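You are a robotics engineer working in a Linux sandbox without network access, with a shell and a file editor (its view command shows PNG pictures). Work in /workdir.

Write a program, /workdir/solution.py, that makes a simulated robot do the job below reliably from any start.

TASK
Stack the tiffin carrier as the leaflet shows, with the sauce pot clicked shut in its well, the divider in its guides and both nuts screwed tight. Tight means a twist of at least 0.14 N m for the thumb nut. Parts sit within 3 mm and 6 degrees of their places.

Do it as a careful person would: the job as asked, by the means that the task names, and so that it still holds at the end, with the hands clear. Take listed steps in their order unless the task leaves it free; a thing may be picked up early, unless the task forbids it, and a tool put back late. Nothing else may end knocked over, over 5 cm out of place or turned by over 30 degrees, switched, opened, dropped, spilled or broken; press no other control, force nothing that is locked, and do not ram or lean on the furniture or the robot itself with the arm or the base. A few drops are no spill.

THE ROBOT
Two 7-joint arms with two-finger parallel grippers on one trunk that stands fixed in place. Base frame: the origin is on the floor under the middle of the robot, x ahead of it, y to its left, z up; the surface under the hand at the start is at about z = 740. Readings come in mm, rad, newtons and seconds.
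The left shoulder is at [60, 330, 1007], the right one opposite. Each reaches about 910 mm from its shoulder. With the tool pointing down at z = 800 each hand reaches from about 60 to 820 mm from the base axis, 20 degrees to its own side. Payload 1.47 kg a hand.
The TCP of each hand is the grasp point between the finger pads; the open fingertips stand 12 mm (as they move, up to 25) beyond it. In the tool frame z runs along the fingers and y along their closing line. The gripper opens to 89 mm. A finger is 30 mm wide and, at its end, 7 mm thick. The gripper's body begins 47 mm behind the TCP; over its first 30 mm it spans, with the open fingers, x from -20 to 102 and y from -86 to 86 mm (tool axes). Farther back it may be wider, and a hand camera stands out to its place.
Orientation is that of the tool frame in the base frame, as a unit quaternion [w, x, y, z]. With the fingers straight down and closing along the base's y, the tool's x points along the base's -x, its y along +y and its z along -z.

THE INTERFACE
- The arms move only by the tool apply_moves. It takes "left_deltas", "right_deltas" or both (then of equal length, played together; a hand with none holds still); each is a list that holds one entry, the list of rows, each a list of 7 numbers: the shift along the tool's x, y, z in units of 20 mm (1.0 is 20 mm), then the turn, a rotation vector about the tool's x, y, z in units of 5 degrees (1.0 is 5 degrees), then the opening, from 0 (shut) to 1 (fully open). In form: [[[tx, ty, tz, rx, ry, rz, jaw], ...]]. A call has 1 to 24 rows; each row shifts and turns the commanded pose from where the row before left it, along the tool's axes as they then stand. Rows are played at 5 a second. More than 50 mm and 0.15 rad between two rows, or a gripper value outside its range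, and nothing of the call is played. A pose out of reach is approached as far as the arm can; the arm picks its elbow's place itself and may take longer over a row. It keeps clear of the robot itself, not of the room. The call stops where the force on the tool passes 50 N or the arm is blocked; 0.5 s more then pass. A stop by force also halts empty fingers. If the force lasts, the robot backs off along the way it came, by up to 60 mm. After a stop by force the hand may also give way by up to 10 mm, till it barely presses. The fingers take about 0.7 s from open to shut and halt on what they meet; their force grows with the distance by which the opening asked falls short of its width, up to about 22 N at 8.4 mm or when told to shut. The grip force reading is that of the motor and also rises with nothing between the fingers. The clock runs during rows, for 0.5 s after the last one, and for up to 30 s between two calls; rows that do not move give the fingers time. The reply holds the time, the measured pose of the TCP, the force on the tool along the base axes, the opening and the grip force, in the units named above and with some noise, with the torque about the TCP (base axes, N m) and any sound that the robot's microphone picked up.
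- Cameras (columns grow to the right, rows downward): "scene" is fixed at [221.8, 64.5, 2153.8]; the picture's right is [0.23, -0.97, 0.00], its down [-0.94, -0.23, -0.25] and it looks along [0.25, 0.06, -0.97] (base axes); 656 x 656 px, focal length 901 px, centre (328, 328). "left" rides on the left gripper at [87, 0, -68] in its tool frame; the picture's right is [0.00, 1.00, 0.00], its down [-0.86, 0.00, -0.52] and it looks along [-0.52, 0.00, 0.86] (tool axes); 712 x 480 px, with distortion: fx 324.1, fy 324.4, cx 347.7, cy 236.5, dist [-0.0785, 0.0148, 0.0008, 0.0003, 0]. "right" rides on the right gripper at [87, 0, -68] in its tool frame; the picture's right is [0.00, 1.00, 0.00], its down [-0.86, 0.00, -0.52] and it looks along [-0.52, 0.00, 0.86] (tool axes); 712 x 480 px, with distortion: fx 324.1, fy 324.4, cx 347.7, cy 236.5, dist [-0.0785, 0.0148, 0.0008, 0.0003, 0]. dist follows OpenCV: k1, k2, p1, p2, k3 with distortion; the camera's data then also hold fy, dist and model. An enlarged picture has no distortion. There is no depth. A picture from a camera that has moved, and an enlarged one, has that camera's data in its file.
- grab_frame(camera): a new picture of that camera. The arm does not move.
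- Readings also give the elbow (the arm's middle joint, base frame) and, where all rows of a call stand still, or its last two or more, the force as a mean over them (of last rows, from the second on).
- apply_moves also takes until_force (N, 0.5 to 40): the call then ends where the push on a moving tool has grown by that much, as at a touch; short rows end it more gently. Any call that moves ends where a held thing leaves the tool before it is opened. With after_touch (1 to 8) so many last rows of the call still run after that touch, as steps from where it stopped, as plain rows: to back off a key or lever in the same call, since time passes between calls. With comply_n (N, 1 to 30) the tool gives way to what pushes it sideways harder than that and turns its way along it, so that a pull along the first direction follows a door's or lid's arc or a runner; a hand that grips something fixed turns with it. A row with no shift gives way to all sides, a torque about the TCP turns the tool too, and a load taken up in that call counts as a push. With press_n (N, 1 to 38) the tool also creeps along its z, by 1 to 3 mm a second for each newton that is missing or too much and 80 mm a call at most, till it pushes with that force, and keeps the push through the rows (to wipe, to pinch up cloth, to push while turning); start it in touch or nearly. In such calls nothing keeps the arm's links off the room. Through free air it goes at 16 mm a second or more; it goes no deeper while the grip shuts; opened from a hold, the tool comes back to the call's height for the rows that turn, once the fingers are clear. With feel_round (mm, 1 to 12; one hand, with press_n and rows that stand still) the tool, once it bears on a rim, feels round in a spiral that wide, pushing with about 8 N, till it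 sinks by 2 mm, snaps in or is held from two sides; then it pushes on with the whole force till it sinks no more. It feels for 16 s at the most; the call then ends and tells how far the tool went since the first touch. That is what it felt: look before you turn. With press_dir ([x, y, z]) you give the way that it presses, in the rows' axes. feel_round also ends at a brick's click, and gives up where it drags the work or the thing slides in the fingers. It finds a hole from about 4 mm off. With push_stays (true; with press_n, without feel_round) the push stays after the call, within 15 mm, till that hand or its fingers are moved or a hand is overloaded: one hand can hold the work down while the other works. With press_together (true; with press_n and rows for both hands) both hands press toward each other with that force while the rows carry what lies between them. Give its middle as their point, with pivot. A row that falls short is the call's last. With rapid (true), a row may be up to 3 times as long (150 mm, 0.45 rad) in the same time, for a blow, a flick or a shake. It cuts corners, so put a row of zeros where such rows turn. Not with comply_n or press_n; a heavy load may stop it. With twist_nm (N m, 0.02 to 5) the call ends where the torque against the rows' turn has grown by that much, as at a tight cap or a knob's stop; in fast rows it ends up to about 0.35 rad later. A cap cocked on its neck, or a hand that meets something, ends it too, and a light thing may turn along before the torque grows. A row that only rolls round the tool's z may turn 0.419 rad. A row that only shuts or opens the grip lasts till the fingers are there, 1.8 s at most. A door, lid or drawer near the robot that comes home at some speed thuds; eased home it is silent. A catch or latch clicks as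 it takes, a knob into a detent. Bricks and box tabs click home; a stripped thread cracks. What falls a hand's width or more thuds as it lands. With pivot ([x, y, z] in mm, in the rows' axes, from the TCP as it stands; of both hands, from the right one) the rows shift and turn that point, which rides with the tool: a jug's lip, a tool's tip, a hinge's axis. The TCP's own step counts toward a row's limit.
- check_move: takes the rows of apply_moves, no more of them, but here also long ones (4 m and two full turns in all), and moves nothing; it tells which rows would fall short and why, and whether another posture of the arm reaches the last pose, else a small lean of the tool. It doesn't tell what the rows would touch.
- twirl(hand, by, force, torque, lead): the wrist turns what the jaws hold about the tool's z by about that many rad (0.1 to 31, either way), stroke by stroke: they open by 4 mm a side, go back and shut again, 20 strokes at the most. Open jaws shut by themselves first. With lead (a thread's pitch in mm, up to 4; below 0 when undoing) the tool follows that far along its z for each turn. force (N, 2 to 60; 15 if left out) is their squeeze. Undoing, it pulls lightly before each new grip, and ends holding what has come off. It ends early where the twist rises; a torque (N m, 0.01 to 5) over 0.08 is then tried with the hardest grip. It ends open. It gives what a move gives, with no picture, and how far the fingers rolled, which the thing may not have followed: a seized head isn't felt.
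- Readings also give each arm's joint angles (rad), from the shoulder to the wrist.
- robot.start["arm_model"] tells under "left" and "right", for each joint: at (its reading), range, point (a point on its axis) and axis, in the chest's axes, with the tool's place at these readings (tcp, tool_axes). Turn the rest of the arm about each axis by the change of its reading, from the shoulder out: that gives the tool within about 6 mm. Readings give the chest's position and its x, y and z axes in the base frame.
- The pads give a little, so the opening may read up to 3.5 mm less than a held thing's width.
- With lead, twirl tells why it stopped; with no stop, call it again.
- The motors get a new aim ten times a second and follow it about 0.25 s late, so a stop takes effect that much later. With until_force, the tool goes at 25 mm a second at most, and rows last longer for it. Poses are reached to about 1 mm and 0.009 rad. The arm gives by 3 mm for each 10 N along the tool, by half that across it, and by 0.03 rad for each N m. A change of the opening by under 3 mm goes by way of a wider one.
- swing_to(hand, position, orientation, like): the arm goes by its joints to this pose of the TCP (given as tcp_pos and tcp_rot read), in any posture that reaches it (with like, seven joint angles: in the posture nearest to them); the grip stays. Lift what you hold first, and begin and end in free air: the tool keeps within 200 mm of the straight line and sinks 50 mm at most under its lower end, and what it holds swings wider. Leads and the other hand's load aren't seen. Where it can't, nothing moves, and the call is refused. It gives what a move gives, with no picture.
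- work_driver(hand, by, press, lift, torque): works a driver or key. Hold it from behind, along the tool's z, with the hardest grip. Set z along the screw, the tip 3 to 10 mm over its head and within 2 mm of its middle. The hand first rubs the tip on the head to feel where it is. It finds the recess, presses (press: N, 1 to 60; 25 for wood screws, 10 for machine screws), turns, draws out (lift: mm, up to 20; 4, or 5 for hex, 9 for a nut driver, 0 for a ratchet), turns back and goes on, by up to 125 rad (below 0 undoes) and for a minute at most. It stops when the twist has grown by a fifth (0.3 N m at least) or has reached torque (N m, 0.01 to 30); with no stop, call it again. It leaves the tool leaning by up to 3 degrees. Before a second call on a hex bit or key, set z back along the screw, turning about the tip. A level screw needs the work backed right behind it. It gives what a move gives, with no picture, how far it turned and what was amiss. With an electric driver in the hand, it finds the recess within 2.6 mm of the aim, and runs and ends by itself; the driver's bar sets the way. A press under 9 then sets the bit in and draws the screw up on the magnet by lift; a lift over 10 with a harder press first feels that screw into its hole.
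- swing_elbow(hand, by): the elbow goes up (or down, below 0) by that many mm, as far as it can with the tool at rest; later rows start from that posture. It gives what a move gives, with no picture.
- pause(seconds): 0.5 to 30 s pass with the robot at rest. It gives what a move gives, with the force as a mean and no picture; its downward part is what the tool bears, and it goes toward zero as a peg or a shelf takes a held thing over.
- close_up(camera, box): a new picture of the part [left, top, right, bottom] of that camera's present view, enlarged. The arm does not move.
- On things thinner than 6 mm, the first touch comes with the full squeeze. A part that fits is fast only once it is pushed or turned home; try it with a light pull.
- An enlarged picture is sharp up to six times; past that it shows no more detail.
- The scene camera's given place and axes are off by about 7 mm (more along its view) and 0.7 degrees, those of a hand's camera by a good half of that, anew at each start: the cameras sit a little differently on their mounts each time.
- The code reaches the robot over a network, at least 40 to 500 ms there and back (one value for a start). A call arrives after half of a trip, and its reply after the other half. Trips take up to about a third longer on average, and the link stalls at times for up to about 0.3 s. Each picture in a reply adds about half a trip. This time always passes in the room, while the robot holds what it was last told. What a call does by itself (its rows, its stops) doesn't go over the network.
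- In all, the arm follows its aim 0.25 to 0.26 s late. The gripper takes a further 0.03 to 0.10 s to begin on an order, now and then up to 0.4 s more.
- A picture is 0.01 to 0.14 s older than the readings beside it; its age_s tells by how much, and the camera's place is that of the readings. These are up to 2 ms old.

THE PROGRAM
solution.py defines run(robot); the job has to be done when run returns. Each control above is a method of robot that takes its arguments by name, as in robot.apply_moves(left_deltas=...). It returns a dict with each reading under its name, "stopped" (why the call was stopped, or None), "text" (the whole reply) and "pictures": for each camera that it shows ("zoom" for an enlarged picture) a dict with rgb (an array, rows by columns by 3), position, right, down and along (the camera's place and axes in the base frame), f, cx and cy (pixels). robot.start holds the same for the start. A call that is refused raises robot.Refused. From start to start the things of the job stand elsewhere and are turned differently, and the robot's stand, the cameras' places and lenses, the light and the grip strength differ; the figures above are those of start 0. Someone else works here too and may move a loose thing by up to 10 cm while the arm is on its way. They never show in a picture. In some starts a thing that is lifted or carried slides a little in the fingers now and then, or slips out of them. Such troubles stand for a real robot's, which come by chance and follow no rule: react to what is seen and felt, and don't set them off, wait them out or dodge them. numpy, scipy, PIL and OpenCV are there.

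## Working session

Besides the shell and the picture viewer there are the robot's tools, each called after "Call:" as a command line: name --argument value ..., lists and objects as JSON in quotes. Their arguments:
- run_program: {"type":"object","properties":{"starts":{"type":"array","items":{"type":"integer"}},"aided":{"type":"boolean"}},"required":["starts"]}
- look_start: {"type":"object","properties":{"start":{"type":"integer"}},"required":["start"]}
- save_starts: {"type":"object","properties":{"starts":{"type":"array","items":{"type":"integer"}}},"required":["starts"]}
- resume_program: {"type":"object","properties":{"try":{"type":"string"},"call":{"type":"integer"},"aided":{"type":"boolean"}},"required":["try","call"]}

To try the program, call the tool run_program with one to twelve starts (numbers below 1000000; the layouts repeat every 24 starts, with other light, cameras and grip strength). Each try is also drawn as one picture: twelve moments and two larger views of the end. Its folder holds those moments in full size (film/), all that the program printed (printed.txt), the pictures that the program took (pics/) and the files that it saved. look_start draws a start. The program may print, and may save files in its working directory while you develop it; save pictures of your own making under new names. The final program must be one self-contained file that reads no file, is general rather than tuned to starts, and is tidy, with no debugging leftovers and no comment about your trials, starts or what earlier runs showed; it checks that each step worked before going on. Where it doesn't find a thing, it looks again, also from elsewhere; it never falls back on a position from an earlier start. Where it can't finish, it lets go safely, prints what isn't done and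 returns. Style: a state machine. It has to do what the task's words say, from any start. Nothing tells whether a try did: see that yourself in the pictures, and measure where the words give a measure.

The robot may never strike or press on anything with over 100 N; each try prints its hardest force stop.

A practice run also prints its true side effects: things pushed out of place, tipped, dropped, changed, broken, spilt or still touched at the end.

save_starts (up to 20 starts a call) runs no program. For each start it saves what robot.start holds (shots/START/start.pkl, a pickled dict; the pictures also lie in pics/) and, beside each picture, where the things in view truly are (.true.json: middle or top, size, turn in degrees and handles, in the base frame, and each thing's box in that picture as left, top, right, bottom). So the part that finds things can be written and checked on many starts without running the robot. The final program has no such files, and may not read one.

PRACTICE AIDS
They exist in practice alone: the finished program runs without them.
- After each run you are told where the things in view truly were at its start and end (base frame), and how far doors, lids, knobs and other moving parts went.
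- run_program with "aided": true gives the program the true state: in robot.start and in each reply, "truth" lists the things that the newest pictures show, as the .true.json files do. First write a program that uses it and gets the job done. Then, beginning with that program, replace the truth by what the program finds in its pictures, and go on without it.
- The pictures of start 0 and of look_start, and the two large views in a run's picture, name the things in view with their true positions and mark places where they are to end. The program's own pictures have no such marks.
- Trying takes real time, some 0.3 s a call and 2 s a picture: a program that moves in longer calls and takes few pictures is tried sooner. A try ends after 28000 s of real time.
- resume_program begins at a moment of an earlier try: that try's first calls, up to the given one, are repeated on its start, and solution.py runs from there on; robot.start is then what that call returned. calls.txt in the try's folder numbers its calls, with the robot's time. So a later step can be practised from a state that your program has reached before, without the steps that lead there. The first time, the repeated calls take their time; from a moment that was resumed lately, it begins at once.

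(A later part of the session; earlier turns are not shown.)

```bash
cd /workdir && cat src/d_room.py src/e_arm.py
```

```text
# ---------------------------------------------------------------------------------------- room

LOOSE_TOP = 48.0
LEAFLET_LEAN = 0.5


def hand_balls(opening):
    """The gripper, its camera and the wrist as balls (x, y, z, radius) in the tool's frame."""
    half, tip = opening / 2, tip_reach(opening)
    knee_y, knee_z = np.interp(opening, (0, 45, 89), (43, 60, 74)), np.interp(opening, (0, 45, 89), (-44, -50, -66))
    balls = [(0, 0, -68, 22), (-42, 0, -95, 23), (92, 0, -76, 19), (74, 0, -90, 8), (60, 0, -100, 8),
             (46, 0, -110, 8), (0, 0, -175, 46), (0, 0, -215, 46), (0, 0, -250, 46)]
    for side in (-1, 1):
        balls += [(x, side * (half + 4), tip - 4, 4.5) for x in (-11, 0, 11)]
        balls += [(x, side * (half + 6), tip - back, 6.5) for x in (-9, 0, 9) for back in (14, 24, 34)]
        balls += [(0, side * (half + 9), tip - 48, 13), (0, side * knee_y, knee_z, 13),
                  (0, side * (half + 9 + knee_y) / 2, (tip - 48 + knee_z) / 2, 12),
                  (0, side * 30, -68, 22), (0, side * 23, -95, 28), (0, side * 14, -130, 37)]
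    return np.array(balls, float)


def load_balls(kind, hold):
    """A held part as balls in the tool's frame."""
    balls = []
    for x, radius, top in kind.bulk:
        size = min(radius, max(top / 2, 6))
        spots = ring(radius - size, top / 2, 12) if radius > size + 2 else np.array([[0, 0, top / 2]])
        balls += [(*centre, size) for centre in moved(hold, spots + X_AXIS * x)]
    return np.array(balls)


class Room:
    """What a hand must keep clear of: the wall, the leaflet, loose things and the carrier."""
    CELL = 4.0

    def __init__(self):
        self.cells = grid_points(WORK_X, WORK_Y, TABLE_Z, self.CELL)
        self.taken = np.zeros(self.cells.shape[:2], bool)
        self.gap_to_loose = self.gap_to_tall = np.full(self.taken.shape, 1e3)
        self.wall_y = WORK_Y[1]
        self.pillars = np.zeros((0, 4))

    def _table(self, view):
        """Which cells the view shows, and which of them as bare table."""
        rgb = ndimage.uniform_filter(view.sample(view.project(self.cells)), (2, 2, 1))
        seen = view.shows(self.cells)
        return seen, seen & (view.likeness(rgb, 'table') > 0.3)

    def _gaps(self, mask):
        return ndimage.distance_transform_edt(~mask) * self.CELL - self.CELL / 2

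    def find_wall(self, view):
        seen, table = self._table(view)
        ys = self.cells[0, :, 1]
        ends = (seen.sum(0) > 15) & (table.sum(0) < 0.15 * seen.sum(0)) & (ys > view.eye[1])
        if ends.any():
            self.wall_y = ys[ends][0]

    def note(self, views, within=None):
        """Take over what these views show of the table, or only the part (middle, radius) of it."""
        seen, table = (np.any(maps, 0) for maps in zip(*map(self._table, views)))
        if within is not None:
            seen &= np.linalg.norm(self.cells[..., :2] - within[0][:2], axis=-1) < within[1]
        self.taken[seen] = ndimage.binary_opening(~table, np.ones((2, 2)))[seen]
        self.gap_to_loose = self._gaps(self.taken)

    def find_leaflet(self, views):
        """Mark the wide patches at the back of the table as tall."""
        table = np.any([self._table(view)[1] for view in views], 0)
        back = ~ndimage.binary_opening(table, np.ones((4, 4))) & (self.cells[..., 0] > 800)
        tall = ndimage.binary_opening(np.pad(back, ((0, 30), (0, 0)), 'edge'), np.ones((30, 36)))[:-30]
        self.gap_to_tall = self._gaps(tall & (self.cells[..., 1] < self.wall_y - 30))

    def is_open_table(self, point):
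        """Whether a loose part could stand here."""
        x, y = point[:2]
        return (self._lookup(self.gap_to_tall, x, y) > 0 and y < self.wall_y
                and all(np.hypot(x - px, y - py) > radius for px, py, radius, _ in self.pillars))

    def clear(self, kind, place, view):
        """Forget the patch that this part covers in the view, so that the fingers may go there."""
        margin = 24.0 if kind is DIVIDER else 9.0
        for x, radius, top in kind.bulk:
            for z in (0, top / 2, top):
                middle = moved(place, [x, 0, z])
                scale = (view.eye[2] - TABLE_Z) / (view.eye[2] - middle[2])
                shadow = view.eye + scale * (middle - view.eye)
                self.taken &= np.linalg.norm(self.cells - shadow, axis=-1) > scale * radius + margin
        self.gap_to_loose = self._gaps(self.taken)

    def set_carrier(self, frame, stacked):
        """Let the frame and the parts on it, given as (kind, pose), stand in the way."""
        self.pillars = np.array([(*moved(place, [x, 0, 0])[:2], radius, place[2, 3] + top)
                                 for kind, place in [(FRAME, frame), *stacked] for x, radius, top in kind.bulk])

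    def _lookup(self, gaps, x, y):
        rows = np.clip(np.rint((x - WORK_X[0]) / self.CELL).astype(int), 0, gaps.shape[0] - 1)
        columns = np.clip(np.rint((y - WORK_Y[0]) / self.CELL).astype(int), 0, gaps.shape[1] - 1)
        return gaps[rows, columns]

    def free_round(self, points):
        """The width of bare table round each point."""
        x, y = points[..., 0], points[..., 1]
        gaps = [self._lookup(self.gap_to_loose, x, y), self.wall_y - y]
        gaps += [np.hypot(x - px, y - py) - radius for px, py, radius, _ in self.pillars]
        return np.minimum.reduce(gaps)

    def clearance(self, tools, balls, loose=True, lowest_pillar=0.0):
        """The least gap between these balls, at each of the tool's poses, and the room."""
        x, y, z = np.concatenate([moved(tool, balls[:, :3]) for tool in tools]).T
        radii = np.tile(balls[:, 3], len(tools))
        gaps = [self.wall_y - y, self._lookup(self.gap_to_tall, x - LEAFLET_LEAN * (z - TABLE_Z), y)]
        if loose:
            gaps.append(np.maximum(self._lookup(self.gap_to_loose, x, y), z - TABLE_Z - LOOSE_TOP))
        for px, py, radius, top in self.pillars[self.pillars[:, 3] > lowest_pillar]:
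            beside, above = np.hypot(x - px, y - py) - radius, z - top
            gaps.append(np.hypot(np.maximum(beside, 0), np.maximum(above, 0)))
        return float((np.minimum.reduce(gaps) - radii).min())


# ---------------------------------------------------------------------------------------- arms

FULL_OPENING = 89.0
RELEASE = 8.0
CRUISE_Z = 1025.0
LONGEST_REACH = 641.0
FROM_ABOVE, ASLANT = (31, 20, 42, 10, 53, 0, 64), (-10, 72, 0, 64)
JOINT_AXES = np.array([Z_AXIS, Y_AXIS] * 3 + [Z_AXIS])
FLANGE_TO_TOOL = np.diag([-1.0, -1.0, 1.0])


def euler_zyz(rotation):
    return np.array([np.arctan2(rotation[1, 2], rotation[0, 2]), np.arccos(np.clip(rotation[2, 2], -1, 1)),
                     np.arctan2(rotation[2, 1], -rotation[2, 0])])


class Linkage:
    """The kinematics of one arm, from the robot's own model of it."""

    def __init__(self, model, chest):
        place, points, axes = np.eye(4), [], []
        for point, axis, angle in zip(np.array(model['point']), unit(np.array(model['axis'])), model['at']):
            points.append(moved(place, point))
            axes.append(place[:3, :3] @ axis)
            place = place @ pose(point - turn(-angle * axis) @ point, turn(-angle * axis))
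        self.shoulder = np.array(chest) + points[1]
        self.upper, self.fore = points[3] - points[1], points[5] - points[3]
        self.hand = moved(place, model['tcp']) - points[5]
        self.signs = np.sign((np.array(axes) * JOINT_AXES).sum(1))
        self.low, self.high = np.array(model['range']).T
        self.outward = np.sign(self.shoulder[1])

    def forward(self, joints):
        """The tool's pose, and the middles of the elbow's and the wrist's housings."""
        turns = list(itertools.accumulate(map(turn, JOINT_AXES * (self.signs * joints)[:, None]), np.matmul))
        elbow = self.shoulder + turns[2] @ self.upper
        wrist = elbow + turns[3] @ self.fore
        housings = [elbow + 100 * self.outward * turns[3][:, 1], wrist + 50 * self.outward * turns[4][:, 1]]
        return pose(wrist + turns[5] @ self.hand, turns[6] @ FLANGE_TO_TOOL), np.array(housings)

    def nudged(self, joints, position):
        """A posture near this one that brings the tool toward a position."""
        for _ in range(6):
            here, *beside = (self.forward(joints + step)[0][:3, 3] for step in 1e-4 * np.eye(8, 7, -1))
            step = np.linalg.pinv((beside - here).T / 1e-4) @ (position - here)
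            joints = np.clip(joints + np.clip(step, -0.2, 0.2), self.low + 0.2, self.high - 0.2)
        return joints

    def stretch(self, tool):
        """About how far the wrist is from the shoulder at this pose."""
        along = tool[:3, 2]
        way = tool[:3, 3] - self.hand[2] * along - self.shoulder
        level = unit(way * [1, 1, 0])
        return np.linalg.norm(way + self.hand[0] * unit(level - (level @ along) * along))

    def solve(self, tool, swivel):
        """The posture that reaches a pose with the elbow swung in from the top by `swivel`, or None."""
        if self.stretch(tool) > LONGEST_REACH + 4:
            return None
        along, upper, fore = tool[:3, 2], np.linalg.norm(self.upper), np.linalg.norm(self.fore)
        way = tool[:3, 3] - self.hand[2] * along - self.shoulder
        forearm = unit(way * [1, 1, 0])
        for _ in range(10):
            wrist = way + self.hand[0] * unit(forearm - (forearm @ along) * along)
            length, ray = min(np.linalg.norm(wrist), upper + fore - 1), unit(wrist)
            up = unit(Z_AXIS - ray[2] * ray)
            bend = np.cos(swivel) * up - np.sin(swivel) * self.outward * np.cross(up, ray)
            share = (upper ** 2 - fore ** 2 + length ** 2) / (2 * length)
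            elbow = share * ray + np.sqrt(max(upper ** 2 - share ** 2, 0)) * bend
            hinge = np.cross(bend, ray)
            forearm = turn(-hinge * np.arctan2(self.fore[0], self.fore[2])) @ unit(wrist - elbow)
        spine = turn(-hinge * np.arctan2(self.upper[0], self.upper[2])) @ unit(elbow)
        upper_arm = np.column_stack([np.cross(hinge, spine), hinge, spine])
        bent = np.arctan2(forearm @ upper_arm[:, 0], forearm @ spine) % (2 * np.pi)
        at_wrist = euler_zyz((upper_arm @ turn(Y_AXIS * bent)).T @ tool[:3, :3] @ FLANGE_TO_TOOL)
        if np.linalg.norm(wrist) > LONGEST_REACH or at_wrist[1] < 0.35 or abs(at_wrist[0]) > 1.8:
            return None
        at_shoulder = euler_zyz(upper_arm)
        # Of the shoulder's two mirror postures always the same is taken, so that swings stay small.
        if np.cos(at_shoulder[0] - np.arctan2(way[1], way[0]) + (self.outward > 0) * np.pi / 2) < 0:
            at_shoulder = wrap(at_shoulder * [1, -1, 1] + [np.pi, 0, np.pi])
        joints = self.signs * np.r_[at_shoulder, bent, at_wrist]
        return joints if (joints > self.low + 0.2).all() and (joints < self.high - 0.2).all() else None


class Camera:
    """A hand's camera: where it sits, how it renders colour, and its pictures."""

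    def __init__(self, robot, arm):
        self.robot, self.name, self.arm = robot, arm.side, arm
        self.shot = robot.start['pictures'][arm.side]
        given = pose(self.shot['position'], np.column_stack([self.shot[k] for k in ('right', 'down', 'along')]))
        self.mount = inverse(arm.tool) @ given
        self.neutral, self.calibrated = (0.0, 0.0), False
        self.neutral = neutral_tint(self.view(self.shot))

    def view(self, shot):
        tool = self.arm.tool
        return View(shot, tool @ self.mount, self.neutral, tool, self.arm.width)

    def aimed(self, target, distance, heading, lean):
        """The tool's pose at which this camera looks at a point from that far."""
        rotation = tool_down(heading, lean, heading)
        return pose(target - rotation @ (self.mount[:3, 3] + distance * self.mount[:3, 2]), rotation)

    def wide(self):
        self.arm.rest()
        return self.view(self.robot.grab_frame(camera=self.name)['pictures'][self.name])

    def close(self, points, margin):
        """An enlarged picture of these points with `margin` mm round them."""
        self.arm.rest()
        whole = self.view(self.shot)
        pixels = whole.project(points)
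        spare = margin * whole.focal[0] / np.maximum(whole.depth(points), 30)[:, None]
        low, high = np.maximum((pixels - spare).min(0), 0), np.minimum((pixels + spare).max(0), whole.size)
        size = whole.size * np.clip(((high - low) / whole.size).max(), 1 / 6, 1)
        corner = np.clip((low + high - size) / 2, 0, whole.size - size)
        box = [int(round(value)) for value in (*corner, *(corner + size))]
        return self.view(self.robot.close_up(camera=self.name, box=box)['pictures']['zoom'])

    def of(self, edges, place, margin=8.0):
        """An enlarged picture of a model's edges."""
        return self.close(edge_points(edges, place, (self.arm.tool @ self.mount)[:3, 3]), margin)


@dataclass
class Readings:
    """The robot's newest readings, shared by both arms, and the number of snaps heard so far."""
    values: dict
    snaps: int = 0


@dataclass
class Load:
    """A part in the fingers: its pose in the tool's frame, that pose as the camera reads it, its width."""
    kind: Kind
    hold: np.ndarray
    seen: np.ndarray
    width: float


class Arm:
    """One arm with its gripper and camera."""

    def __init__(self, robot, side, readings, room):
        self.robot, self.side, self.readings, self.room = robot, side, readings, room
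        self.linkage = Linkage(robot.start['arm_model'][side], robot.start['chest position'])
        self.swivels = (30 * DEG, 50 * DEG, 70 * DEG) if side == 'left' else (0.0, -20 * DEG)
        self.opening = FULL_OPENING
        self.load = None
        self.at_rest = True
        self.aim = self.tool
        self.camera = Camera(robot, self)

    def reading(self, name):
        return np.array(self.readings.values[f'{self.side}_{name}'], float)

    @property
    def tool(self):
        return pose(self.reading('tcp_pos'), Rotation.from_quat(np.roll(self.reading('tcp_rot'), -1)).as_matrix())

    @property
    def width(self):
        return float(self.reading('width'))

    @property
    def holds_load(self):
        return self.load is not None and self.width > 0.6 * self.load.width

    @property
    def balls(self):
        hand = hand_balls(max(self.width, self.opening))
        return hand if self.load is None else np.vstack([hand, load_balls(self.load.kind, self.load.hold)])

    def call(self, control, **arguments):
        """Use one of the robot's controls, keep its readings, and return why it stopped, if it did."""
        try:
            reply = getattr(self.robot, control)(**arguments)
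        except self.robot.Refused as refusal:
            raise Trouble(f'the {self.side} arm refused a move: {refusal}') from None
        self.readings.values, self.at_rest = reply, control == 'pause'
        self.readings.snaps += any(line.startswith('heard') and ('snap' in line or 'click' in line)
                                   for line in reply['text'].splitlines())
        if not self.at_rest:
            self.aim = self.tool
        return reply['stopped']

    def rest(self):
        if not self.at_rest:
            self.call('pause', seconds=0.5)

    def force(self, seconds=0.6):
        """The mean force on the tool at rest, along the base's axes."""
        self.call('pause', seconds=seconds)
        return self.reading('mean force')

    def play(self, path, **options):
        """Move through these poses, one row each; return why the move stopped, if it did.

        Rows start from the commanded pose, which the measured one scatters round; `aim` keeps track of it.
        """
        rows = []
        for before, after in zip([self.aim, *path], path):
            step = inverse(before) @ after
            row = [*(step[:3, 3] / 20), *(rotvec_of(step) / (5 * DEG)), self.opening / FULL_OPENING]
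            rows.append([float(value) for value in row])
        for first in range(0, len(rows), 24):
            stop = self.call('apply_moves', **{f'{self.side}_deltas': [rows[first:first + 24]]}, **options)
            if stop:
                return stop
        if 'comply_n' not in options and 'press_n' not in options:
            self.keep_aim(path[-1])
        return None

    def keep_aim(self, commanded):
        miss = np.linalg.norm(commanded[:3, 3] - self.tool[:3, 3])
        if miss < 8:
            self.aim = between(commanded, self.tool, 0.15 / max(miss, 1))

    def line(self, goal, step, start=None):
        start = self.aim if start is None else start
        count = max(np.linalg.norm(goal[:3, 3] - start[:3, 3]) / step,
                    np.linalg.norm(rotvec_of(inverse(start) @ goal)) / min(0.12, 0.01 * step), 1)
        count = int(np.ceil(count))
        return [between(start, goal, (k + 1) / count) for k in range(count)]

    def glide(self, *goals, step=25.0):
        """Move along straight lines through free air."""
        path = []
        for goal in goals:
            path += self.line(goal, step, path[-1] if path else None)
        stop = self.play(path)
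        if stop:
            raise Trouble(f'the {self.side} hand was stopped: {stop}')

    def grip(self, opening):
        self.opening = float(np.clip(opening, 0, FULL_OPENING))
        self.play([self.aim] * 2)

    def wall_gap(self, joints):
        return self.room.wall_y - 45 - self.linkage.forward(joints)[1][:, 1].max()

    def posture(self, tool):
        """Joint angles for a pose that keep the arm off the wall, or None."""
        for swivel in self.swivels:
            joints = self.linkage.solve(tool, swivel)
            if joints is not None and self.wall_gap(joints) > 22:
                return joints
        return None

    def column(self, tool):
        """Poses from this one up to cruising height, drawn in as far as the arm's reach demands."""
        poses = [tool]
        limit = max(self.linkage.stretch(tool), LONGEST_REACH - 12)
        while poses[-1][2, 3] < CRUISE_Z - 1:
            higher = raised(poses[-1], min(25.0, CRUISE_Z - poses[-1][2, 3]))
            while self.linkage.stretch(higher) > limit + 2:
                higher = shifted(higher, 2 * unit((self.linkage.shoulder - higher[:3, 3]) * [1, 1, 0]))
            poses.append(higher)
        return poses

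    def rise(self):
        poses = self.column(self.tool)[1:]
        if poses:
            self.glide(*poses, step=30)

    def _swing_is_safe(self, start, end):
        postures = [start + share * (end - start) for share in np.linspace(0, 1, 25)]
        tools = [self.linkage.forward(q)[0] for q in postures]
        ends = [min(self.room.clearance([tool], self.balls) for tool in (tools[0], tools[-1])),
                min(self.wall_gap(q) for q in (start, end))]
        places = np.array([tool[:3, 3] for tool in tools])
        strays = np.linalg.norm(places - np.linspace(places[0], places[-1], len(places)), axis=1)
        return (self.room.clearance(tools, self.balls) > min(25, ends[0] - 3) and strays.max() < 120
                and min(map(self.wall_gap, postures)) > min(15, ends[1] - 3)
                and places[:, 2].min() > min(places[0, 2], places[-1, 2]) - 35)

    def _route(self, start, end, depth=0):
        """Postures to swing through from one to another, each swing checked against the room."""
        if self._swing_is_safe(start, end):
            return [end]
        if start[1] * end[1] < 0 and abs(start[0] - end[0]) > 1.5 and depth == 0:
            # The shoulder changes between its mirror postures while the upper arm stands upright.
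            total, roll = end[0] + end[2], (start[6] + end[6]) / 2
            vias = [np.array([first, 0, total - first, 1.8, 0, np.pi - 1.8, roll]) for first in (start[0], end[0])]
            if all(map(self._swing_is_safe, [start, *vias], [*vias, end])):
                return [*vias, end]
        halfway = self.linkage.forward((start + end) / 2)[0]
        first, last = (self.linkage.forward(q)[0][:3, 3] for q in (start, end))
        middle = (first + last) / 2
        middle[2] = max(middle[2], CRUISE_Z)
        roomy = np.array([480, 0.5 * self.linkage.shoulder[1], 1060])
        vias = [self.posture(pose(middle + share * (roomy - middle), halfway[:3, :3])) for share in (0.0, 0.5, 1.0)]
        for via in [self.linkage.nudged((start + end) / 2, middle), *vias] if depth < 3 else ():
            before = None if via is None else self._route(start, via, depth + 1)
            after = None if before is None else self._route(via, end, depth + 1)
            if after is not None:
                return before + after
        return None

    def swing(self, goal):
        """Go to a pose through free air by the joints."""
        end = self.posture(goal)
        route = None if end is None else self._route(self.reading('joint angles'), end)
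        if route is None:
            raise Trouble(f'the {self.side} arm has no clear way to {np.round(goal[:3, 3])}')
        for joints in route:
            tool = goal if joints is end else self.linkage.forward(joints)[0]
            stop = self.call('swing_to', hand=self.side, position=tool[:3, 3].tolist(), like=joints.tolist(),
                             orientation=np.roll(Rotation.from_matrix(tool[:3, :3]).as_quat(), 1).tolist())
            if stop:
                raise Trouble(f'the {self.side} arm was stopped: {stop}')
        self.keep_aim(goal)

    def travel(self, goal):
        """Rise, swing over and come down to a pose."""
        self.rise()
        column = self.column(goal)
        self.swing(column[-1])
        if len(column) > 1:
            self.glide(*column[-2::-1], step=30)

    def bearing(self, point):
        way = point - self.linkage.shoulder
        return np.arctan2(way[1], way[0])

    def can_be_at(self, tool, gap=15.0):
        """Whether the arm reaches this pose from above with room to spare round the hand."""
        column = self.column(tool) if self.posture(tool) is not None else None
        return (column is not None and self.posture(column[-1]) is not None
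                and self.room.clearance(column, self.balls) > gap)

    def viewpoints(self, target, distance=380, leans=FROM_ABOVE):
        """Poses from which the camera looks at a point, past the load if there is one."""
        shifts = [(0, 0, 0)]
        if self.load is not None:
            shifts = [(-50, side * 170, 0) for side in (-1, 1) if side * self.load.hold[1, 3] > -20]
        for lean, swerve, shift in itertools.product(leans, (0, 40, -40, 80, -80, 120, -120), shifts):
            tool = self.camera.aimed(target, distance, self.bearing(target) + swerve * DEG, lean * DEG) @ pose(shift)
            if self.can_be_at(tool, 25):
                yield tool

    def looks(self, target, distance=380, leans=FROM_ABOVE):
        """Wide views of a point, from one viewpoint after another."""
        self.rise()
        if self.load is None and self.opening < FULL_OPENING:
            self.grip(FULL_OPENING)
        for tool in self.viewpoints(target, distance, leans):
            self.travel(tool)
            yield self.past_load(self.camera.wide())

    def calibrate_camera(self, tin):
        """Correct the camera's mount from pictures of a tin taken from all round."""
        views, camera = [], self.camera
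        middle = tin[:3, 3] + Z_AXIS * TIN_HEIGHT
        self.rise()
        for number, swerve in enumerate(np.linspace(-140, 140, 8) * DEG):
            leans = (0, 15, 30) if number % 2 else (35, 20, 5)
            distances = (200, 250, 300) if number % 4 < 2 else (320, 260, 200)
            tools = (camera.aimed(middle, distance, self.bearing(middle) + swerve, lean * DEG)
                     for lean in leans for distance in distances)
            tool = next((tool for tool in tools if self.can_be_at(tool, 30)), None)
            if tool is not None:
                self.swing(tool)
                views.append(camera.of(tin_edges, tin, 22))
        if len(views) < 4 or calibrate(views, tin) < 0.8:
            raise Trouble(f'the {self.side} camera could not be calibrated')
        camera.mount, camera.calibrated = inverse(views[0].tool) @ views[0].camera, True

    def park(self):
        outward = self.linkage.outward
        place = [330, 260, 1060] if outward > 0 else [270, -480, 1060]
        self.travel(pose(place, tool_down(self.bearing(np.array(place)) - outward * 100 * DEG)))

    def lower(self, goal, step, force, **options):
        """Move toward a pose till something is touched; returns whether it was."""
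        start = self.aim
        stop = self.play(self.line(goal, step), until_force=force, **options)
        if stop and not options:
            way = goal[:3, 3] - start[:3, 3]
            self.keep_aim(between(start, goal, (self.tool[:3, 3] - start[:3, 3]) @ way / (way @ way)))
        self.expect_load()
        return bool(stop)

    def rub(self, radius, force):
        """Circle round the present pose under a light push, so that a caught part finds its way in."""
        middle = self.aim
        circles = np.vstack([ring(radius / 2, 0, 6), ring(radius, 0, 8), ring(radius, 0, 8), np.zeros((2, 3))])
        self.play([shifted(middle, offset) for offset in circles], press_n=force)
        self.expect_load()

    def twirl(self, angle):
        """Turn a nut down (or up, below 0) along its thread; returns why that ended early, if it did."""
        stop = self.call('twirl', hand=self.side, by=angle, force=15, torque=NUT_TORQUE,
                         lead=float(np.sign(angle)) * THREAD_PITCH)
        self.opening = self.width
        return stop

    def expect_load(self):
        if self.load is not None and not self.holds_load:
            raise Trouble(f'the {self.load.kind.name} has left the fingers')

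    def past_load(self, view):
        """The view with what the hand's load covers counted as hidden."""
        if self.load is not None:
            view.hide(moved(view.tool @ self.load.hold, self.load.kind.outline))
        return view
```

```bash
cd /workdir && cat src/f_plan.py
```

```text
# ------------------------------------------------------------------------------------ planning

RIGHT_ARM_LIMIT = 80.0


@dataclass
class Pick:
    """A way to take a part: by which arm, with which grip, and where the tool sits on the part.

    `tip` is how the closing fingers tip the part, and `relayed` whether it has to be set down
    nearer and taken anew before it can go onto the carrier.
    """
    arm: Arm
    grip: Grip
    on_part: np.ndarray
    tip: np.ndarray
    relayed: bool = False

    @property
    def opening(self):
        return min(self.grip.width + 2 * self.grip.margin, FULL_OPENING)

    def hover(self, place, back=55.0):
        tool = place @ self.on_part @ pose((0, 0, -back))
        while self.arm.linkage.stretch(tool) > LONGEST_REACH - 6 and back > 0:
            tool = shifted(tool, 3 * unit((self.arm.linkage.shoulder - tool[:3, 3]) * [1, 1, 0]))
            back -= 3
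        return tool

    def room_at(self, place):
        """The least gap round the open hand on its way down to the part; -inf if it is out of reach."""
        tool = place @ self.on_part
        if self.arm.posture(tool) is None:
            return -np.inf
        column = self.arm.column(self.hover(place))
        if self.arm.posture(column[0]) is None or self.arm.posture(column[-1]) is None:
            return -np.inf
        way = [between(tool, column[0], share) for share in (0, 0.25, 0.5, 0.75)] + column
        return self.arm.room.clearance(way, hand_balls(self.opening))


def ease(arm, tool):
    """How comfortable a pose is for the arm: away from full stretch and from its wrist's stop."""
    joints = arm.posture(tool)
    if joints is None:
        return -np.inf
    return -max(0, arm.linkage.stretch(tool) - 600) / 8 - 3 * max(0, abs(joints[6]) - 2.2) - 0.3 * abs(joints[6])


def best_pick(arm, place, grips, lean=0.0, skew=0.0, spare=5.0, failed=()):
    """The roomiest and easiest pick that leans by `lean` along the pads and `skew` across them, or None.

    It leaves `spare` mm round the hand and of the arm's reach, and is unlike the tool poses that `failed`.
    """
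    rated = []
    for grip, roll in itertools.product(grips, {skew, -skew}):
        tip = pose((0, 0, 6)) @ pose(rotation=turn(X_AXIS * roll)) @ pose((0, 0, -6))
        for pick in (Pick(arm, grip, tip @ on_part, tip) for on_part in grip.tools(lean)):
            tool, gap = place @ pick.on_part, pick.room_at(place)
            if (gap > spare and arm.linkage.stretch(tool) < LONGEST_REACH - spare
                    and not any(alike(tool, other, 10, 20 * DEG) for other in failed)):
                rated.append((ease(arm, tool) + min(gap, 15), pick))
    return max(rated, key=lambda entry: entry[0])[1] if rated else None


def picks(left, right, kind, place, failed):
    """The ways to take a part, the plainest first.

    The divider does not stand by itself, so the left hand leans as far as it must to take it.
    """
    if kind is DIVIDER:
        tries = [(left, kind.grips, lean, skew, False) for skew in (0, 2, 4, 6, 9, 12, 16) for lean in (0, 10, 20, 30)]
    else:
        tries = [(left, kind.grips[:1], 0, 0, False)]
        arms = (left, right) if place[1, 3] < RIGHT_ARM_LIMIT else (left,)
        tries += [(arm, kind.grips, lean, 0, True) for lean in range(0, 55, 10) for arm in arms]
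    for spare, (arm, grips, lean, skew, relayed) in itertools.product((4.0, 0.0), tries):
        pick = best_pick(arm, place, grips, lean * DEG, skew * DEG, spare, failed)
        if pick is not None:
            pick.relayed = relayed
            yield pick


def free_place(pick, assembler, kind, place):
    """A spot near `place` where this pick can set the part down and the assembling arm can take it."""
    points = grid_points((380, 720), (-160, 420 if pick.arm is assembler else RIGHT_ARM_LIMIT), TABLE_Z, 20).reshape(-1, 3)
    width = assembler.room.free_round(points) - min(kind.radius, 60)
    span = np.linalg.norm((points - assembler.linkage.shoulder)[:, :2], axis=1)
    merit = np.minimum(width, 45) - np.linalg.norm(points - place[:3, 3], axis=1) / 10
    merit[(width < 10) | (span > 660)] = -np.inf
    for index in np.argsort(-merit)[:min(60, np.isfinite(merit).sum())]:
        for swerve in (0, 25, -25, 50, -50, 90, -90):
            target = level_pose(points[index], yaw_of(place) + swerve * DEG)
            if (assembler.room.free_round(moved(target, kind.outline)).min() > 10 and pick.room_at(target) > 6
                    and best_pick(assembler, target, kind.grips[:1])):
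                return target
    return None


def seats(step, base):
    """All poses at which a step's part sits right on the thing at `base`."""
    middle = moved(level_pose(base[:3, 3], yaw_of(base)), [step.x, 0, 0])
    turns = np.arange(24) * 15 * DEG if step.kind.round else (0, np.pi)
    return [level_pose([*middle[:2], TABLE_Z + step.z], yaw_of(base) + step.yaw + extra) for extra in turns]


def over_posts(seat, load):
    """The tool's pose that holds its load straight over a seat, clear of the posts."""
    return raised(seat, TABLE_Z + POST_TOP + 14 - seat[2, 3]) @ inverse(load.hold)


def best_seat(arm, step, base):
    """The seat that leaves the hand most room beside the posts."""
    rated = []
    for seat in seats(step, base):
        tool, top = seat @ inverse(arm.load.hold), over_posts(seat, arm.load)
        comfort = min(ease(arm, tool), ease(arm, top))
        if comfort > -np.inf:
            way = [between(tool, top, share) for share in np.linspace(0, 1, 12)]
            gap = np.inf if step.kind is NUT else arm.room.clearance(
                way, hand_balls(arm.load.width + RELEASE), loose=False, lowest_pillar=TABLE_Z + POST_TOP - 1)
            if gap > 1:
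                rated.append((comfort + min(gap, 15), seat))
    if not rated:
        raise Trouble(f'the hand cannot bring the {step.kind.name} to its seat as it holds it')
    return max(rated, key=lambda entry: entry[0])[1]


def lookout(arm, top, edges, base):
    """The pose near `top` from which most of the model at `base` shows past the hand's load."""
    rated = []
    for back, aside in itertools.product((0, 45, 90), (0, -60, 60, -120, 120, -170, 170)):
        tool = shifted(top, -back * unit(top[:3, 0] * [1, 1, 0]) + aside * top[:3, 1] * [1, 1, 0])
        view = arm.past_load(View(arm.camera.shot, tool @ arm.camera.mount, tool=tool, opening=arm.width))
        share = view.shows(edge_points(edges, base, view.eye), 12).mean()
        rated.append((share - np.hypot(back, aside) / 2500, tool))
    for _, tool in sorted(rated, key=lambda entry: -entry[0]):
        if arm.can_be_at(tool, 8):
            return tool
    raise Trouble('the hand finds no place to look at the carrier from')


def likeliest(points):
    """One point for each cluster of sightings, the most often seen first."""
    clusters = []
    for point in points:
        near = [cluster for cluster in clusters if np.linalg.norm(cluster[0] - point) < 30]
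        if near:
            near[0].append(point)
        else:
            clusters.append([point])
    return [np.mean(cluster, 0) for cluster in sorted(clusters, key=len, reverse=True)]
```

```bash
cd /workdir && cat src/g_job.py
```

```text
# ------------------------------------------------------------------------------- state machine

STATIONS = [np.array([x, y, TABLE_Z])
            for x, y in ((620, 330), (520, 60), (700, -85), (740, 180), (400, 330), (400, -60))]
TRIES_PER_STEP = 9


class State(Enum):
    SURVEY = auto()
    CALIBRATE = auto()
    FIND_CARRIER = auto()
    FIND_PART = auto()
    PICK = auto()
    SET_DOWN = auto()
    ALIGN = auto()
    ENTER = auto()
    SEAT = auto()
    SCREW = auto()
    CHECK = auto()
    RETAKE = auto()
    RECOVER = auto()
    GIVE_UP = auto()
    FINISH = auto()
    DONE = auto()


class Job:
    """The state machine. Each state is a method that returns the next state."""

    def __init__(self, robot):
        self.room = Room()
        self.readings = Readings(robot.start)
        self.left, self.right = (Arm(robot, side, self.readings, self.room) for side in ('left', 'right'))
        self.arm = self.left
        self.sighted = {}
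        self.stacked = []
        self.failed_picks = []
        self.frame = self.place = self.pick = self.spot = self.mouth = self.seat = self.released = None
        self.troubles = 0
        self.state = State.SURVEY

    @property
    def step(self):
        return STEPS[len(self.stacked)]

    def run(self):
        while self.state is not State.DONE:
            try:
                self.state = getattr(self, 'state_' + self.state.name.lower())()
            except Trouble as trouble:
                print(f'{self.state.name}: {trouble}')
                self.state = self.after(trouble)
        for step in STEPS[len(self.stacked):]:
            print(f'Not done: the {step.kind.name}')

    def after(self, trouble):
        """The state to go on with when the present one has run into trouble."""
        self.troubles += 1
        if self.state is State.PICK:
            self.failed_picks.append(self.place @ self.pick.on_part)
        if self.state in (State.GIVE_UP, State.FINISH):
            return State(self.state.value + 1)
        return State.GIVE_UP if self.troubles >= TRIES_PER_STEP else trouble.remedy or State.RECOVER

    def step_done(self, place):
        self.stacked.append((self.step.kind, place))
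        self.set_frame(self.frame)
        self.troubles, self.failed_picks = 0, []

    def use(self, arm):
        if arm is not self.arm:
            self.arm.park()
            self.arm = arm

    # ---- looking

    def look_down(self, point, distance=380):
        for view in self.arm.looks(point, distance):
            self.room.note([view], (point, 0.6 * distance))
            return view
        raise Trouble(f'the hand cannot look at {np.round(point)}')

    def measure(self, kind, guess, slack, edges=None, screens=()):
        """The exact pose of a part that stands level near `guess`, or None if it isn't there."""
        camera, edges = self.arm.camera, edges or kind.edges
        view = self.arm.past_load(camera.of(edges, guess, slack + 4))
        view.screens = screens
        place, agreement = fit([view], edges, guess, on_table(kind, slack))
        if not camera.calibrated:
            agreement = max(agreement, fit_roughly(view, kind, place, slack)[1])
        return place if agreement > 0.55 else None

    def sight(self, view, kind):
        """Rough poses of what may be this part, where the hand can have a closer look."""
        roughs = spot_carrier(view, self.top_tin[2, 3]) if kind is FRAME and self.stacked else spot(view, kind)
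        return [rough for rough in roughs if (kind is FRAME or self.room.is_open_table(rough[:3, 3]))
                and next(self.arm.viewpoints(rough[:3, 3]), None) is not None]

    def identify(self, tin):
        """Which tin stands at this pose. They differ by their outsides, which show only from aslant."""
        for view in itertools.islice(self.arm.looks(tin[:3, 3], leans=ASLANT), 3):
            kind = tin_colour(view, tin, 0.3)
            if kind is not None:
                return kind
        return None

    def locate(self, kind, edges=None):
        """Look where a part was last seen, then all over the table; return its pose and the view."""
        others = []
        for point in [*self.sighted[kind], *STATIONS]:
            view = self.look_down(point)
            for rough in sorted(self.sight(view, kind), key=lambda place: np.linalg.norm(place[:3, 3] - point)):
                if any(np.linalg.norm(rough[:3, 3] - other) < 30 for other in others):
                    continue
                if np.linalg.norm(rough[:3, 3] - point) > 40:
                    point, view = rough[:3, 3], self.look_down(rough[:3, 3])
                place = self.measure(kind, rough, 10, edges)
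                if place is None:
                    continue
                found = self.identify(place) if kind in TINS else kind
                if found is not None:
                    self.note_sighting(found, place[:3, 3])
                if found is kind:
                    return place, view
                others.append(place[:3, 3])
                self.forget_sighting(kind, place[:3, 3])
        raise Trouble(f'the {kind.name} is nowhere to be seen')

    def forget_sighting(self, kind, point):
        self.sighted[kind] = [other for other in self.sighted[kind] if np.linalg.norm(other - point) > 30]

    def note_sighting(self, kind, point):
        self.forget_sighting(kind, point)
        self.sighted[kind].insert(0, point)

    # ---- the carrier

    def place_of(self, kind):
        return next(place for other, place in self.stacked if other is kind)

    @property
    def top_tin(self):
        return [place for kind, place in self.stacked if kind in TINS][-1]

    @property
    def screens(self):
        """The posts and the wall of the top tin, which may hide some of a part."""
        posts = [(*moved(self.frame, [x, 0, 0])[:2], POST_RADIUS + 1, TABLE_Z + POST_TOP + 1) for x in (-POST_X, POST_X)]
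        if not self.stacked:
            return posts
        return [*posts, (*self.top_tin[:2, 3], TIN_INSIDE - 1, self.top_tin[2, 3] + TIN_HEIGHT + 1)]

    def set_frame(self, frame):
        """Take over a new pose of the frame; what is stacked on it has moved along."""
        if self.stacked:
            frame = level_pose(frame[:3, 3], yaw_of(self.frame) + wrap(yaw_of(frame) - yaw_of(self.frame), np.pi))
            self.stacked = [(kind, frame @ inverse(self.frame) @ place) for kind, place in self.stacked]
        self.frame = frame
        self.sighted[FRAME] = [frame[:3, 3]]
        self.room.set_carrier(frame, self.stacked)

    def posts(self, eye):
        """The edges of the posts that bear no nut, where they stand out of the stack."""
        tops = [place[2, 3] - TABLE_Z + (BAR_TOP if kind is HANDLE else TIN_HEIGHT + 4)
                for kind, place in self.stacked if kind in (*TINS, HANDLE)]
        bare = [step.x for step in STEPS[len(self.stacked):] if step.kind is NUT]
        return post_edges(eye, max([28, *tops]) + 2, bare)

    def carrier_edges(self, eye):
        if not self.stacked:
            return frame_edges(eye)
        if any(kind is HANDLE for kind, _ in self.stacked):
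            size = (42, 81, 12, HANDLE_Z + BAR_TOP)
        else:
            size = (61, 80, 11, self.top_tin[2, 3] - TABLE_Z + EAR_TOP)
        return self.posts(eye) + [edge for side in (-1, 1) for edge in lug(side, *size, holed=False)]

    def guide(self):
        """The model and the pose of the thing that leads this step's part to its seat."""
        step = self.step
        if step.guide is not FRAME:
            return step.guide.edges, self.place_of(step.guide)
        if step.kind is NUT:
            return (lambda eye: post_edges(eye, NUT_Z + 2, [step.x])), self.frame
        return self.posts, self.frame

    # ---- the part in the fingers

    def take_hold(self, kind, place):
        """Measure how the fingers hold a part while it still stands on the table."""
        view = self.arm.camera.of(kind.edges, place, 8)
        place, agreement = fit([view], kind.edges, place, on_table(kind, 4))
        if agreement < 0.45:
            raise Trouble(f'the {kind.name} does not sit in the fingers as planned')
        hold = inverse(view.tool) @ place
        self.arm.load = Load(kind, hold, read_hold(view, kind, hold, 1)[0], self.arm.width)

    def check_hold(self):
        """Look whether the part has slid in the fingers, and take that over; returns whether it shows.

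        The camera sees the divider edge on, which tells too little.
        """
        arm, load = self.arm, self.arm.load
        arm.rest()
        arm.expect_load()
        if load.kind is DIVIDER:
            return True
        view = arm.camera.of(load.kind.edges, arm.tool @ load.seen, 10)
        view.screens = self.screens
        readings = [read_hold(view, load.kind, load.seen, slack) for slack in (4, 10)]
        before, *now = (clarity(view, load.kind.edges, view.tool @ seen) for seen, _ in [(load.seen, 1), *readings])
        seen, agreement = readings[np.argmax(now)]
        if agreement > 0.6 and max(now) > before + 0.25:
            load.hold, load.seen = seen @ inverse(load.seen) @ load.hold, seen
        return agreement > 0.45

    def ease_down(self, place, height, leeway, force):
        """Lower the part slowly to a height over a place, and rub it free where it catches.

        Returns whether it has come within `leeway` of that height.
        """
        for radius in (1.5, 2.5, 2.5, None):
            self.arm.lower(self.over(place, height), 1, force, comply_n=2)
            if self.height_over(place) < height + leeway:
                return True
            if radius:
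                self.arm.rub(radius, 2)
        return False

    def let_go(self, spare):
        arm = self.arm
        arm.grip(arm.load.width + spare)
        self.released, arm.load = arm.load, None
        arm.glide(arm.aim @ pose((0, 0, -45)), step=12)

    def set_down(self, spot):
        arm, kind = self.arm, self.arm.load.kind
        arm.travel(self.over(spot, 60))
        self.check_hold()
        if arm.lower(self.over(spot, 22 if kind is DIVIDER else 8), 5, 5) or not self.ease_down(spot, -5, 14, 2.5):
            raise Trouble(f'something stands where the {kind.name} is to be set down')
        self.note_sighting(kind, spot[:3, 3])
        self.let_go(2 * self.pick.grip.margin)

    def withdraw(self):
        """Take the hand up and away: with its load if it still has one, else open."""
        arm = self.arm
        arm.rest()
        if not arm.holds_load:
            arm.load = None
            arm.grip(max(arm.opening, arm.width + RELEASE))
        elif arm.tool[2, 3] < CRUISE_Z - 40:
            arm.lower(raised(arm.tool, min(CRUISE_Z - 40 - arm.tool[2, 3], 150)), 5, 10, comply_n=2)
        arm.rise()

    def over(self, place, height):
        """The tool's pose that holds its load so high over a place."""
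        return raised(place, height) @ inverse(self.arm.load.hold)

    def height_over(self, place):
        return (self.arm.tool @ self.arm.load.hold)[2, 3] - place[2, 3]

    def find_nut(self, height):
        """The pose of the nut between the open fingers, expected so high over its seat."""
        guess = level_pose([*self.arm.tool[:2, 3], self.seat[2, 3] + height])
        view = self.arm.camera.of(nut_edges, guess, 12)
        nut, agreement = fit([view], nut_edges, guess, freedom(np.eye(3), (2, 2, 5)))
        if agreement < 0.6:
            raise Trouble('the nut is no longer on its post')
        return nut

    # ---- states

    def state_survey(self):
        self.room.find_wall(self.left.camera.view(self.left.camera.shot))
        self.right.park()
        self.left.park()
        views = [self.look_down(point, 400) for point in STATIONS[:3]]
        self.room.find_leaflet(views)
        self.room.note(views)
        for kind in {FRAME, *(step.kind for step in STEPS)}:
            roughs = [(view, rough) for view in views for rough in self.sight(view, kind)]
            if kind in TINS:
                roughs = [(view, rough) for view, rough in roughs if tin_colour(view, rough)] or roughs
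            self.sighted[kind] = likeliest([rough[:3, 3] for _, rough in roughs])
        self.set_frame(self.locate(FRAME)[0])
        return State.CALIBRATE

    def state_calibrate(self):
        for arm, kind in ((self.left, GREEN_TIN), (self.right, PINK_TIN)):
            if not arm.camera.calibrated:
                self.use(self.left)
                tin = self.locate(kind)[0]
                self.use(arm)
                arm.calibrate_camera(tin)
        return State.FIND_CARRIER

    def state_find_carrier(self):
        self.use(self.left)
        self.set_frame(self.locate(FRAME, self.carrier_edges)[0])
        return State.FIND_PART if self.arm.load is None else State.ALIGN

    def state_find_part(self):
        self.use(self.left)
        kind = self.step.kind
        self.place, view = self.locate(kind)
        if view.share(moved(self.frame, ring(50, 0)), 'table') > 0.3:
            raise Trouble('the carrier has been moved')
        self.room.clear(kind, self.place, view)
        for self.pick in picks(self.left, self.right, kind, self.place, self.failed_picks):
            if not self.pick.relayed:
                return State.PICK
            self.spot = free_place(self.pick, self.left, kind, self.place)
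            if self.spot is not None:
                self.room.clear(kind, self.place, self.look_down(self.spot[:3, 3]))
                self.spot = free_place(self.pick, self.left, kind, self.place)
            if self.spot is not None:
                return State.PICK
        raise Trouble(f'the {kind.name} is out of reach')

    def state_pick(self):
        arm, pick, kind = self.pick.arm, self.pick, self.step.kind
        self.use(arm)
        arm.grip(pick.opening)
        arm.travel(pick.hover(self.place))
        place = self.measure(kind, self.place, 4)
        if place is None:
            raise Trouble(f'the {kind.name} is no longer where it was')
        self.place, tool = place, place @ pick.on_part
        arm.glide(tool @ pose((0, 0, -35)), step=15)
        if arm.lower(tool, 5, 6):
            raise Trouble(f'the fingers met something beside the {kind.name}')
        arm.grip(0)
        if not -4 < arm.width - pick.grip.width < 2 + 30 * tilt_of(pick.tip) or arm.width < 1:
            raise Trouble(f'the fingers closed to {arm.width} mm on the {kind.name}')
        self.take_hold(kind, place @ pick.tip)
        self.forget_sighting(kind, place[:3, 3])
        arm.glide(shifted(arm.aim, 25 * (place @ pick.tip)[:3, 2]), step=8)
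        return State.SET_DOWN if pick.relayed else State.ALIGN

    def state_set_down(self):
        self.set_down(self.spot)
        return State.FIND_PART

    def state_align(self):
        arm, step = self.arm, self.step
        edges, guide = self.guide()
        seat = best_seat(arm, step, guide)
        arm.travel(lookout(arm, over_posts(seat, arm.load), edges, guide))
        if not self.check_hold():
            raise Trouble(f'the {step.kind.name} hangs askew in the fingers')
        view = arm.past_load(arm.camera.of(edges, guide, 8))
        freedoms = freedom(np.eye(3), (3, 3, 0)) if step.kind is NUT else on_table(step.guide, 3)
        guide, agreement = fit([view], edges, guide, freedoms)
        if agreement < 0.4:
            raise Trouble(f'the {step.guide.name} is not where it was', State.FIND_CARRIER)
        if step.guide is FRAME:
            self.set_frame(guide)
        self.mouth = min(seats(step, guide), key=lambda other: abs(wrap(yaw_of(other) - yaw_of(seat))))
        self.seat = self.mouth
        if step.nests:
            below, agreement = fit([view], tin_edges, self.place_of(step.nests), on_table(step.nests, 2))
            offset = (below[:3, 3] - self.mouth[:3, 3]) * [1, 1, 0]
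            if agreement > 0.5:
                self.seat = shifted(self.mouth, offset / max(1, np.linalg.norm(offset)))
        arm.glide(over_posts(self.mouth, arm.load))
        return State.ENTER

    def state_enter(self):
        """Bring the part into its guide and down to a little over its seat."""
        arm, step = self.arm, self.step
        arm.glide(self.over(self.mouth, min(step.entry + 25, POST_TOP + 14 - step.z)),
                  self.over(self.mouth, step.entry + 8), step=15)
        self.check_hold()
        if step.entry < 12:
            return State.SEAT
        arm.glide(self.over(self.mouth, step.entry + 4), step=4)
        entered = self.ease_down(self.mouth, step.entry - 7, 4, step.push)
        self.check_hold()
        highest = self.height_over(self.mouth) + step.kind.radius * tilt_of(arm.tool @ arm.load.hold)
        if not entered or highest > step.entry - 2:
            raise Trouble(f'the {step.kind.name} does not find its way in')
        lowest, leeway = (THREAD_RUN - 4, 7) if step.kind is NUT else (8, step.leeway)
        if not self.ease_down(self.mouth, lowest, leeway, step.push):
            raise Trouble(f'the {step.kind.name} sticks on its way down')
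        return State.SCREW if step.kind is NUT else State.SEAT

    def state_seat(self):
        """Push the part home, and let go of it only when it is there."""
        arm, step = self.arm, self.step
        snaps = self.readings.snaps
        for radius in (None, 1.5, None, 2.5):
            if radius:
                arm.rub(radius, 2)
            else:
                arm.lower(self.over(self.seat, max(self.height_over(self.seat), 6)), 1, 3)
            arm.lower(self.over(self.seat, -6 - step.push / 2), 1, step.push)
            self.check_hold()
            if self.readings.snaps > snaps or self.height_over(self.seat) < step.leeway:
                self.let_go(RELEASE)
                return State.CHECK
        raise Trouble(f'the {step.kind.name} does not go down to its seat')

    def state_screw(self):
        """Turn the nut down its thread till it is tight on the handle's bar."""
        arm = self.arm
        self.released, arm.load = arm.load or self.released, None
        for _ in range(4):
            stop = arm.twirl(25.0)
            nut = self.find_nut(THREAD_RUN / 3)
            height = nut[2, 3] - self.seat[2, 3]
            if stop and 'torque asked' in stop and height < 1.5:
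                arm.glide(arm.aim @ pose((0, 0, -45)), step=12)
                self.step_done(nut)
                return State.FIND_CARRIER if len(self.stacked) < len(STEPS) else State.FINISH
            arm.lower(pose(raised(nut, self.released.hold[2, 3])[:3, 3], arm.aim[:3, :3]), 2, 5)
            if stop and height >= 1.5:
                arm.twirl(-3.0)
        raise Trouble('the nut does not come tight', State.GIVE_UP)

    def state_check(self):
        """Look whether the part sits in its seat now that the fingers are off it."""
        arm, kind = self.arm, self.step.kind
        arm.glide(raised(arm.tool, 25), step=15)
        for _ in itertools.chain([None], itertools.islice(arm.looks(self.seat[:3, 3], 300), 2)):
            place = self.measure(kind, self.seat, 3, screens=self.screens)
            if place is not None and np.linalg.norm(place[:3, 3] - self.seat[:3, 3]) < 2.5:
                self.step_done(place)
                return State.FIND_PART
        raise Trouble(f'the {kind.name} does not sit in its seat', State.RETAKE)

    def state_retake(self):
        """Take a part again that has not come to rest in its seat."""
        arm = self.arm
        tool = self.seat @ inverse(self.released.hold)
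        arm.grip(self.released.width + RELEASE)
        arm.travel(raised(tool, 35))
        arm.lower(tool, 3, 4)
        arm.grip(0)
        arm.load = self.released
        self.check_hold()
        return State.SEAT

    def state_recover(self):
        """Get the hand free, so that the step can begin anew."""
        self.withdraw()
        load = self.arm.load
        if self.frame is None:
            return State.SURVEY
        if load is None:
            return State.FIND_CARRIER if self.right.camera.calibrated else State.CALIBRATE
        if not self.pick.relayed and self.troubles % 2:
            return State.ALIGN
        self.spot = self.place if load.kind is DIVIDER else free_place(self.pick, self.left, load.kind, self.place)
        if self.spot is None:
            raise Trouble(f'there is no free spot to set the {load.kind.name} down')
        return State.SET_DOWN

    def state_give_up(self):
        """Put what the hand holds back where it was taken from."""
        self.withdraw()
        if self.arm.load is not None:
            self.set_down(self.place)
        return State.FINISH

    def state_finish(self):
        arm = self.arm
        if arm.holds_load:
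            arm.lower(raised(arm.tool, TABLE_Z - arm.tool[2, 3]), 5, 3)
            self.let_go(RELEASE)
        arm.load = None
        arm.park()
        return State.DONE


def run(robot):
    Job(robot).run()
```

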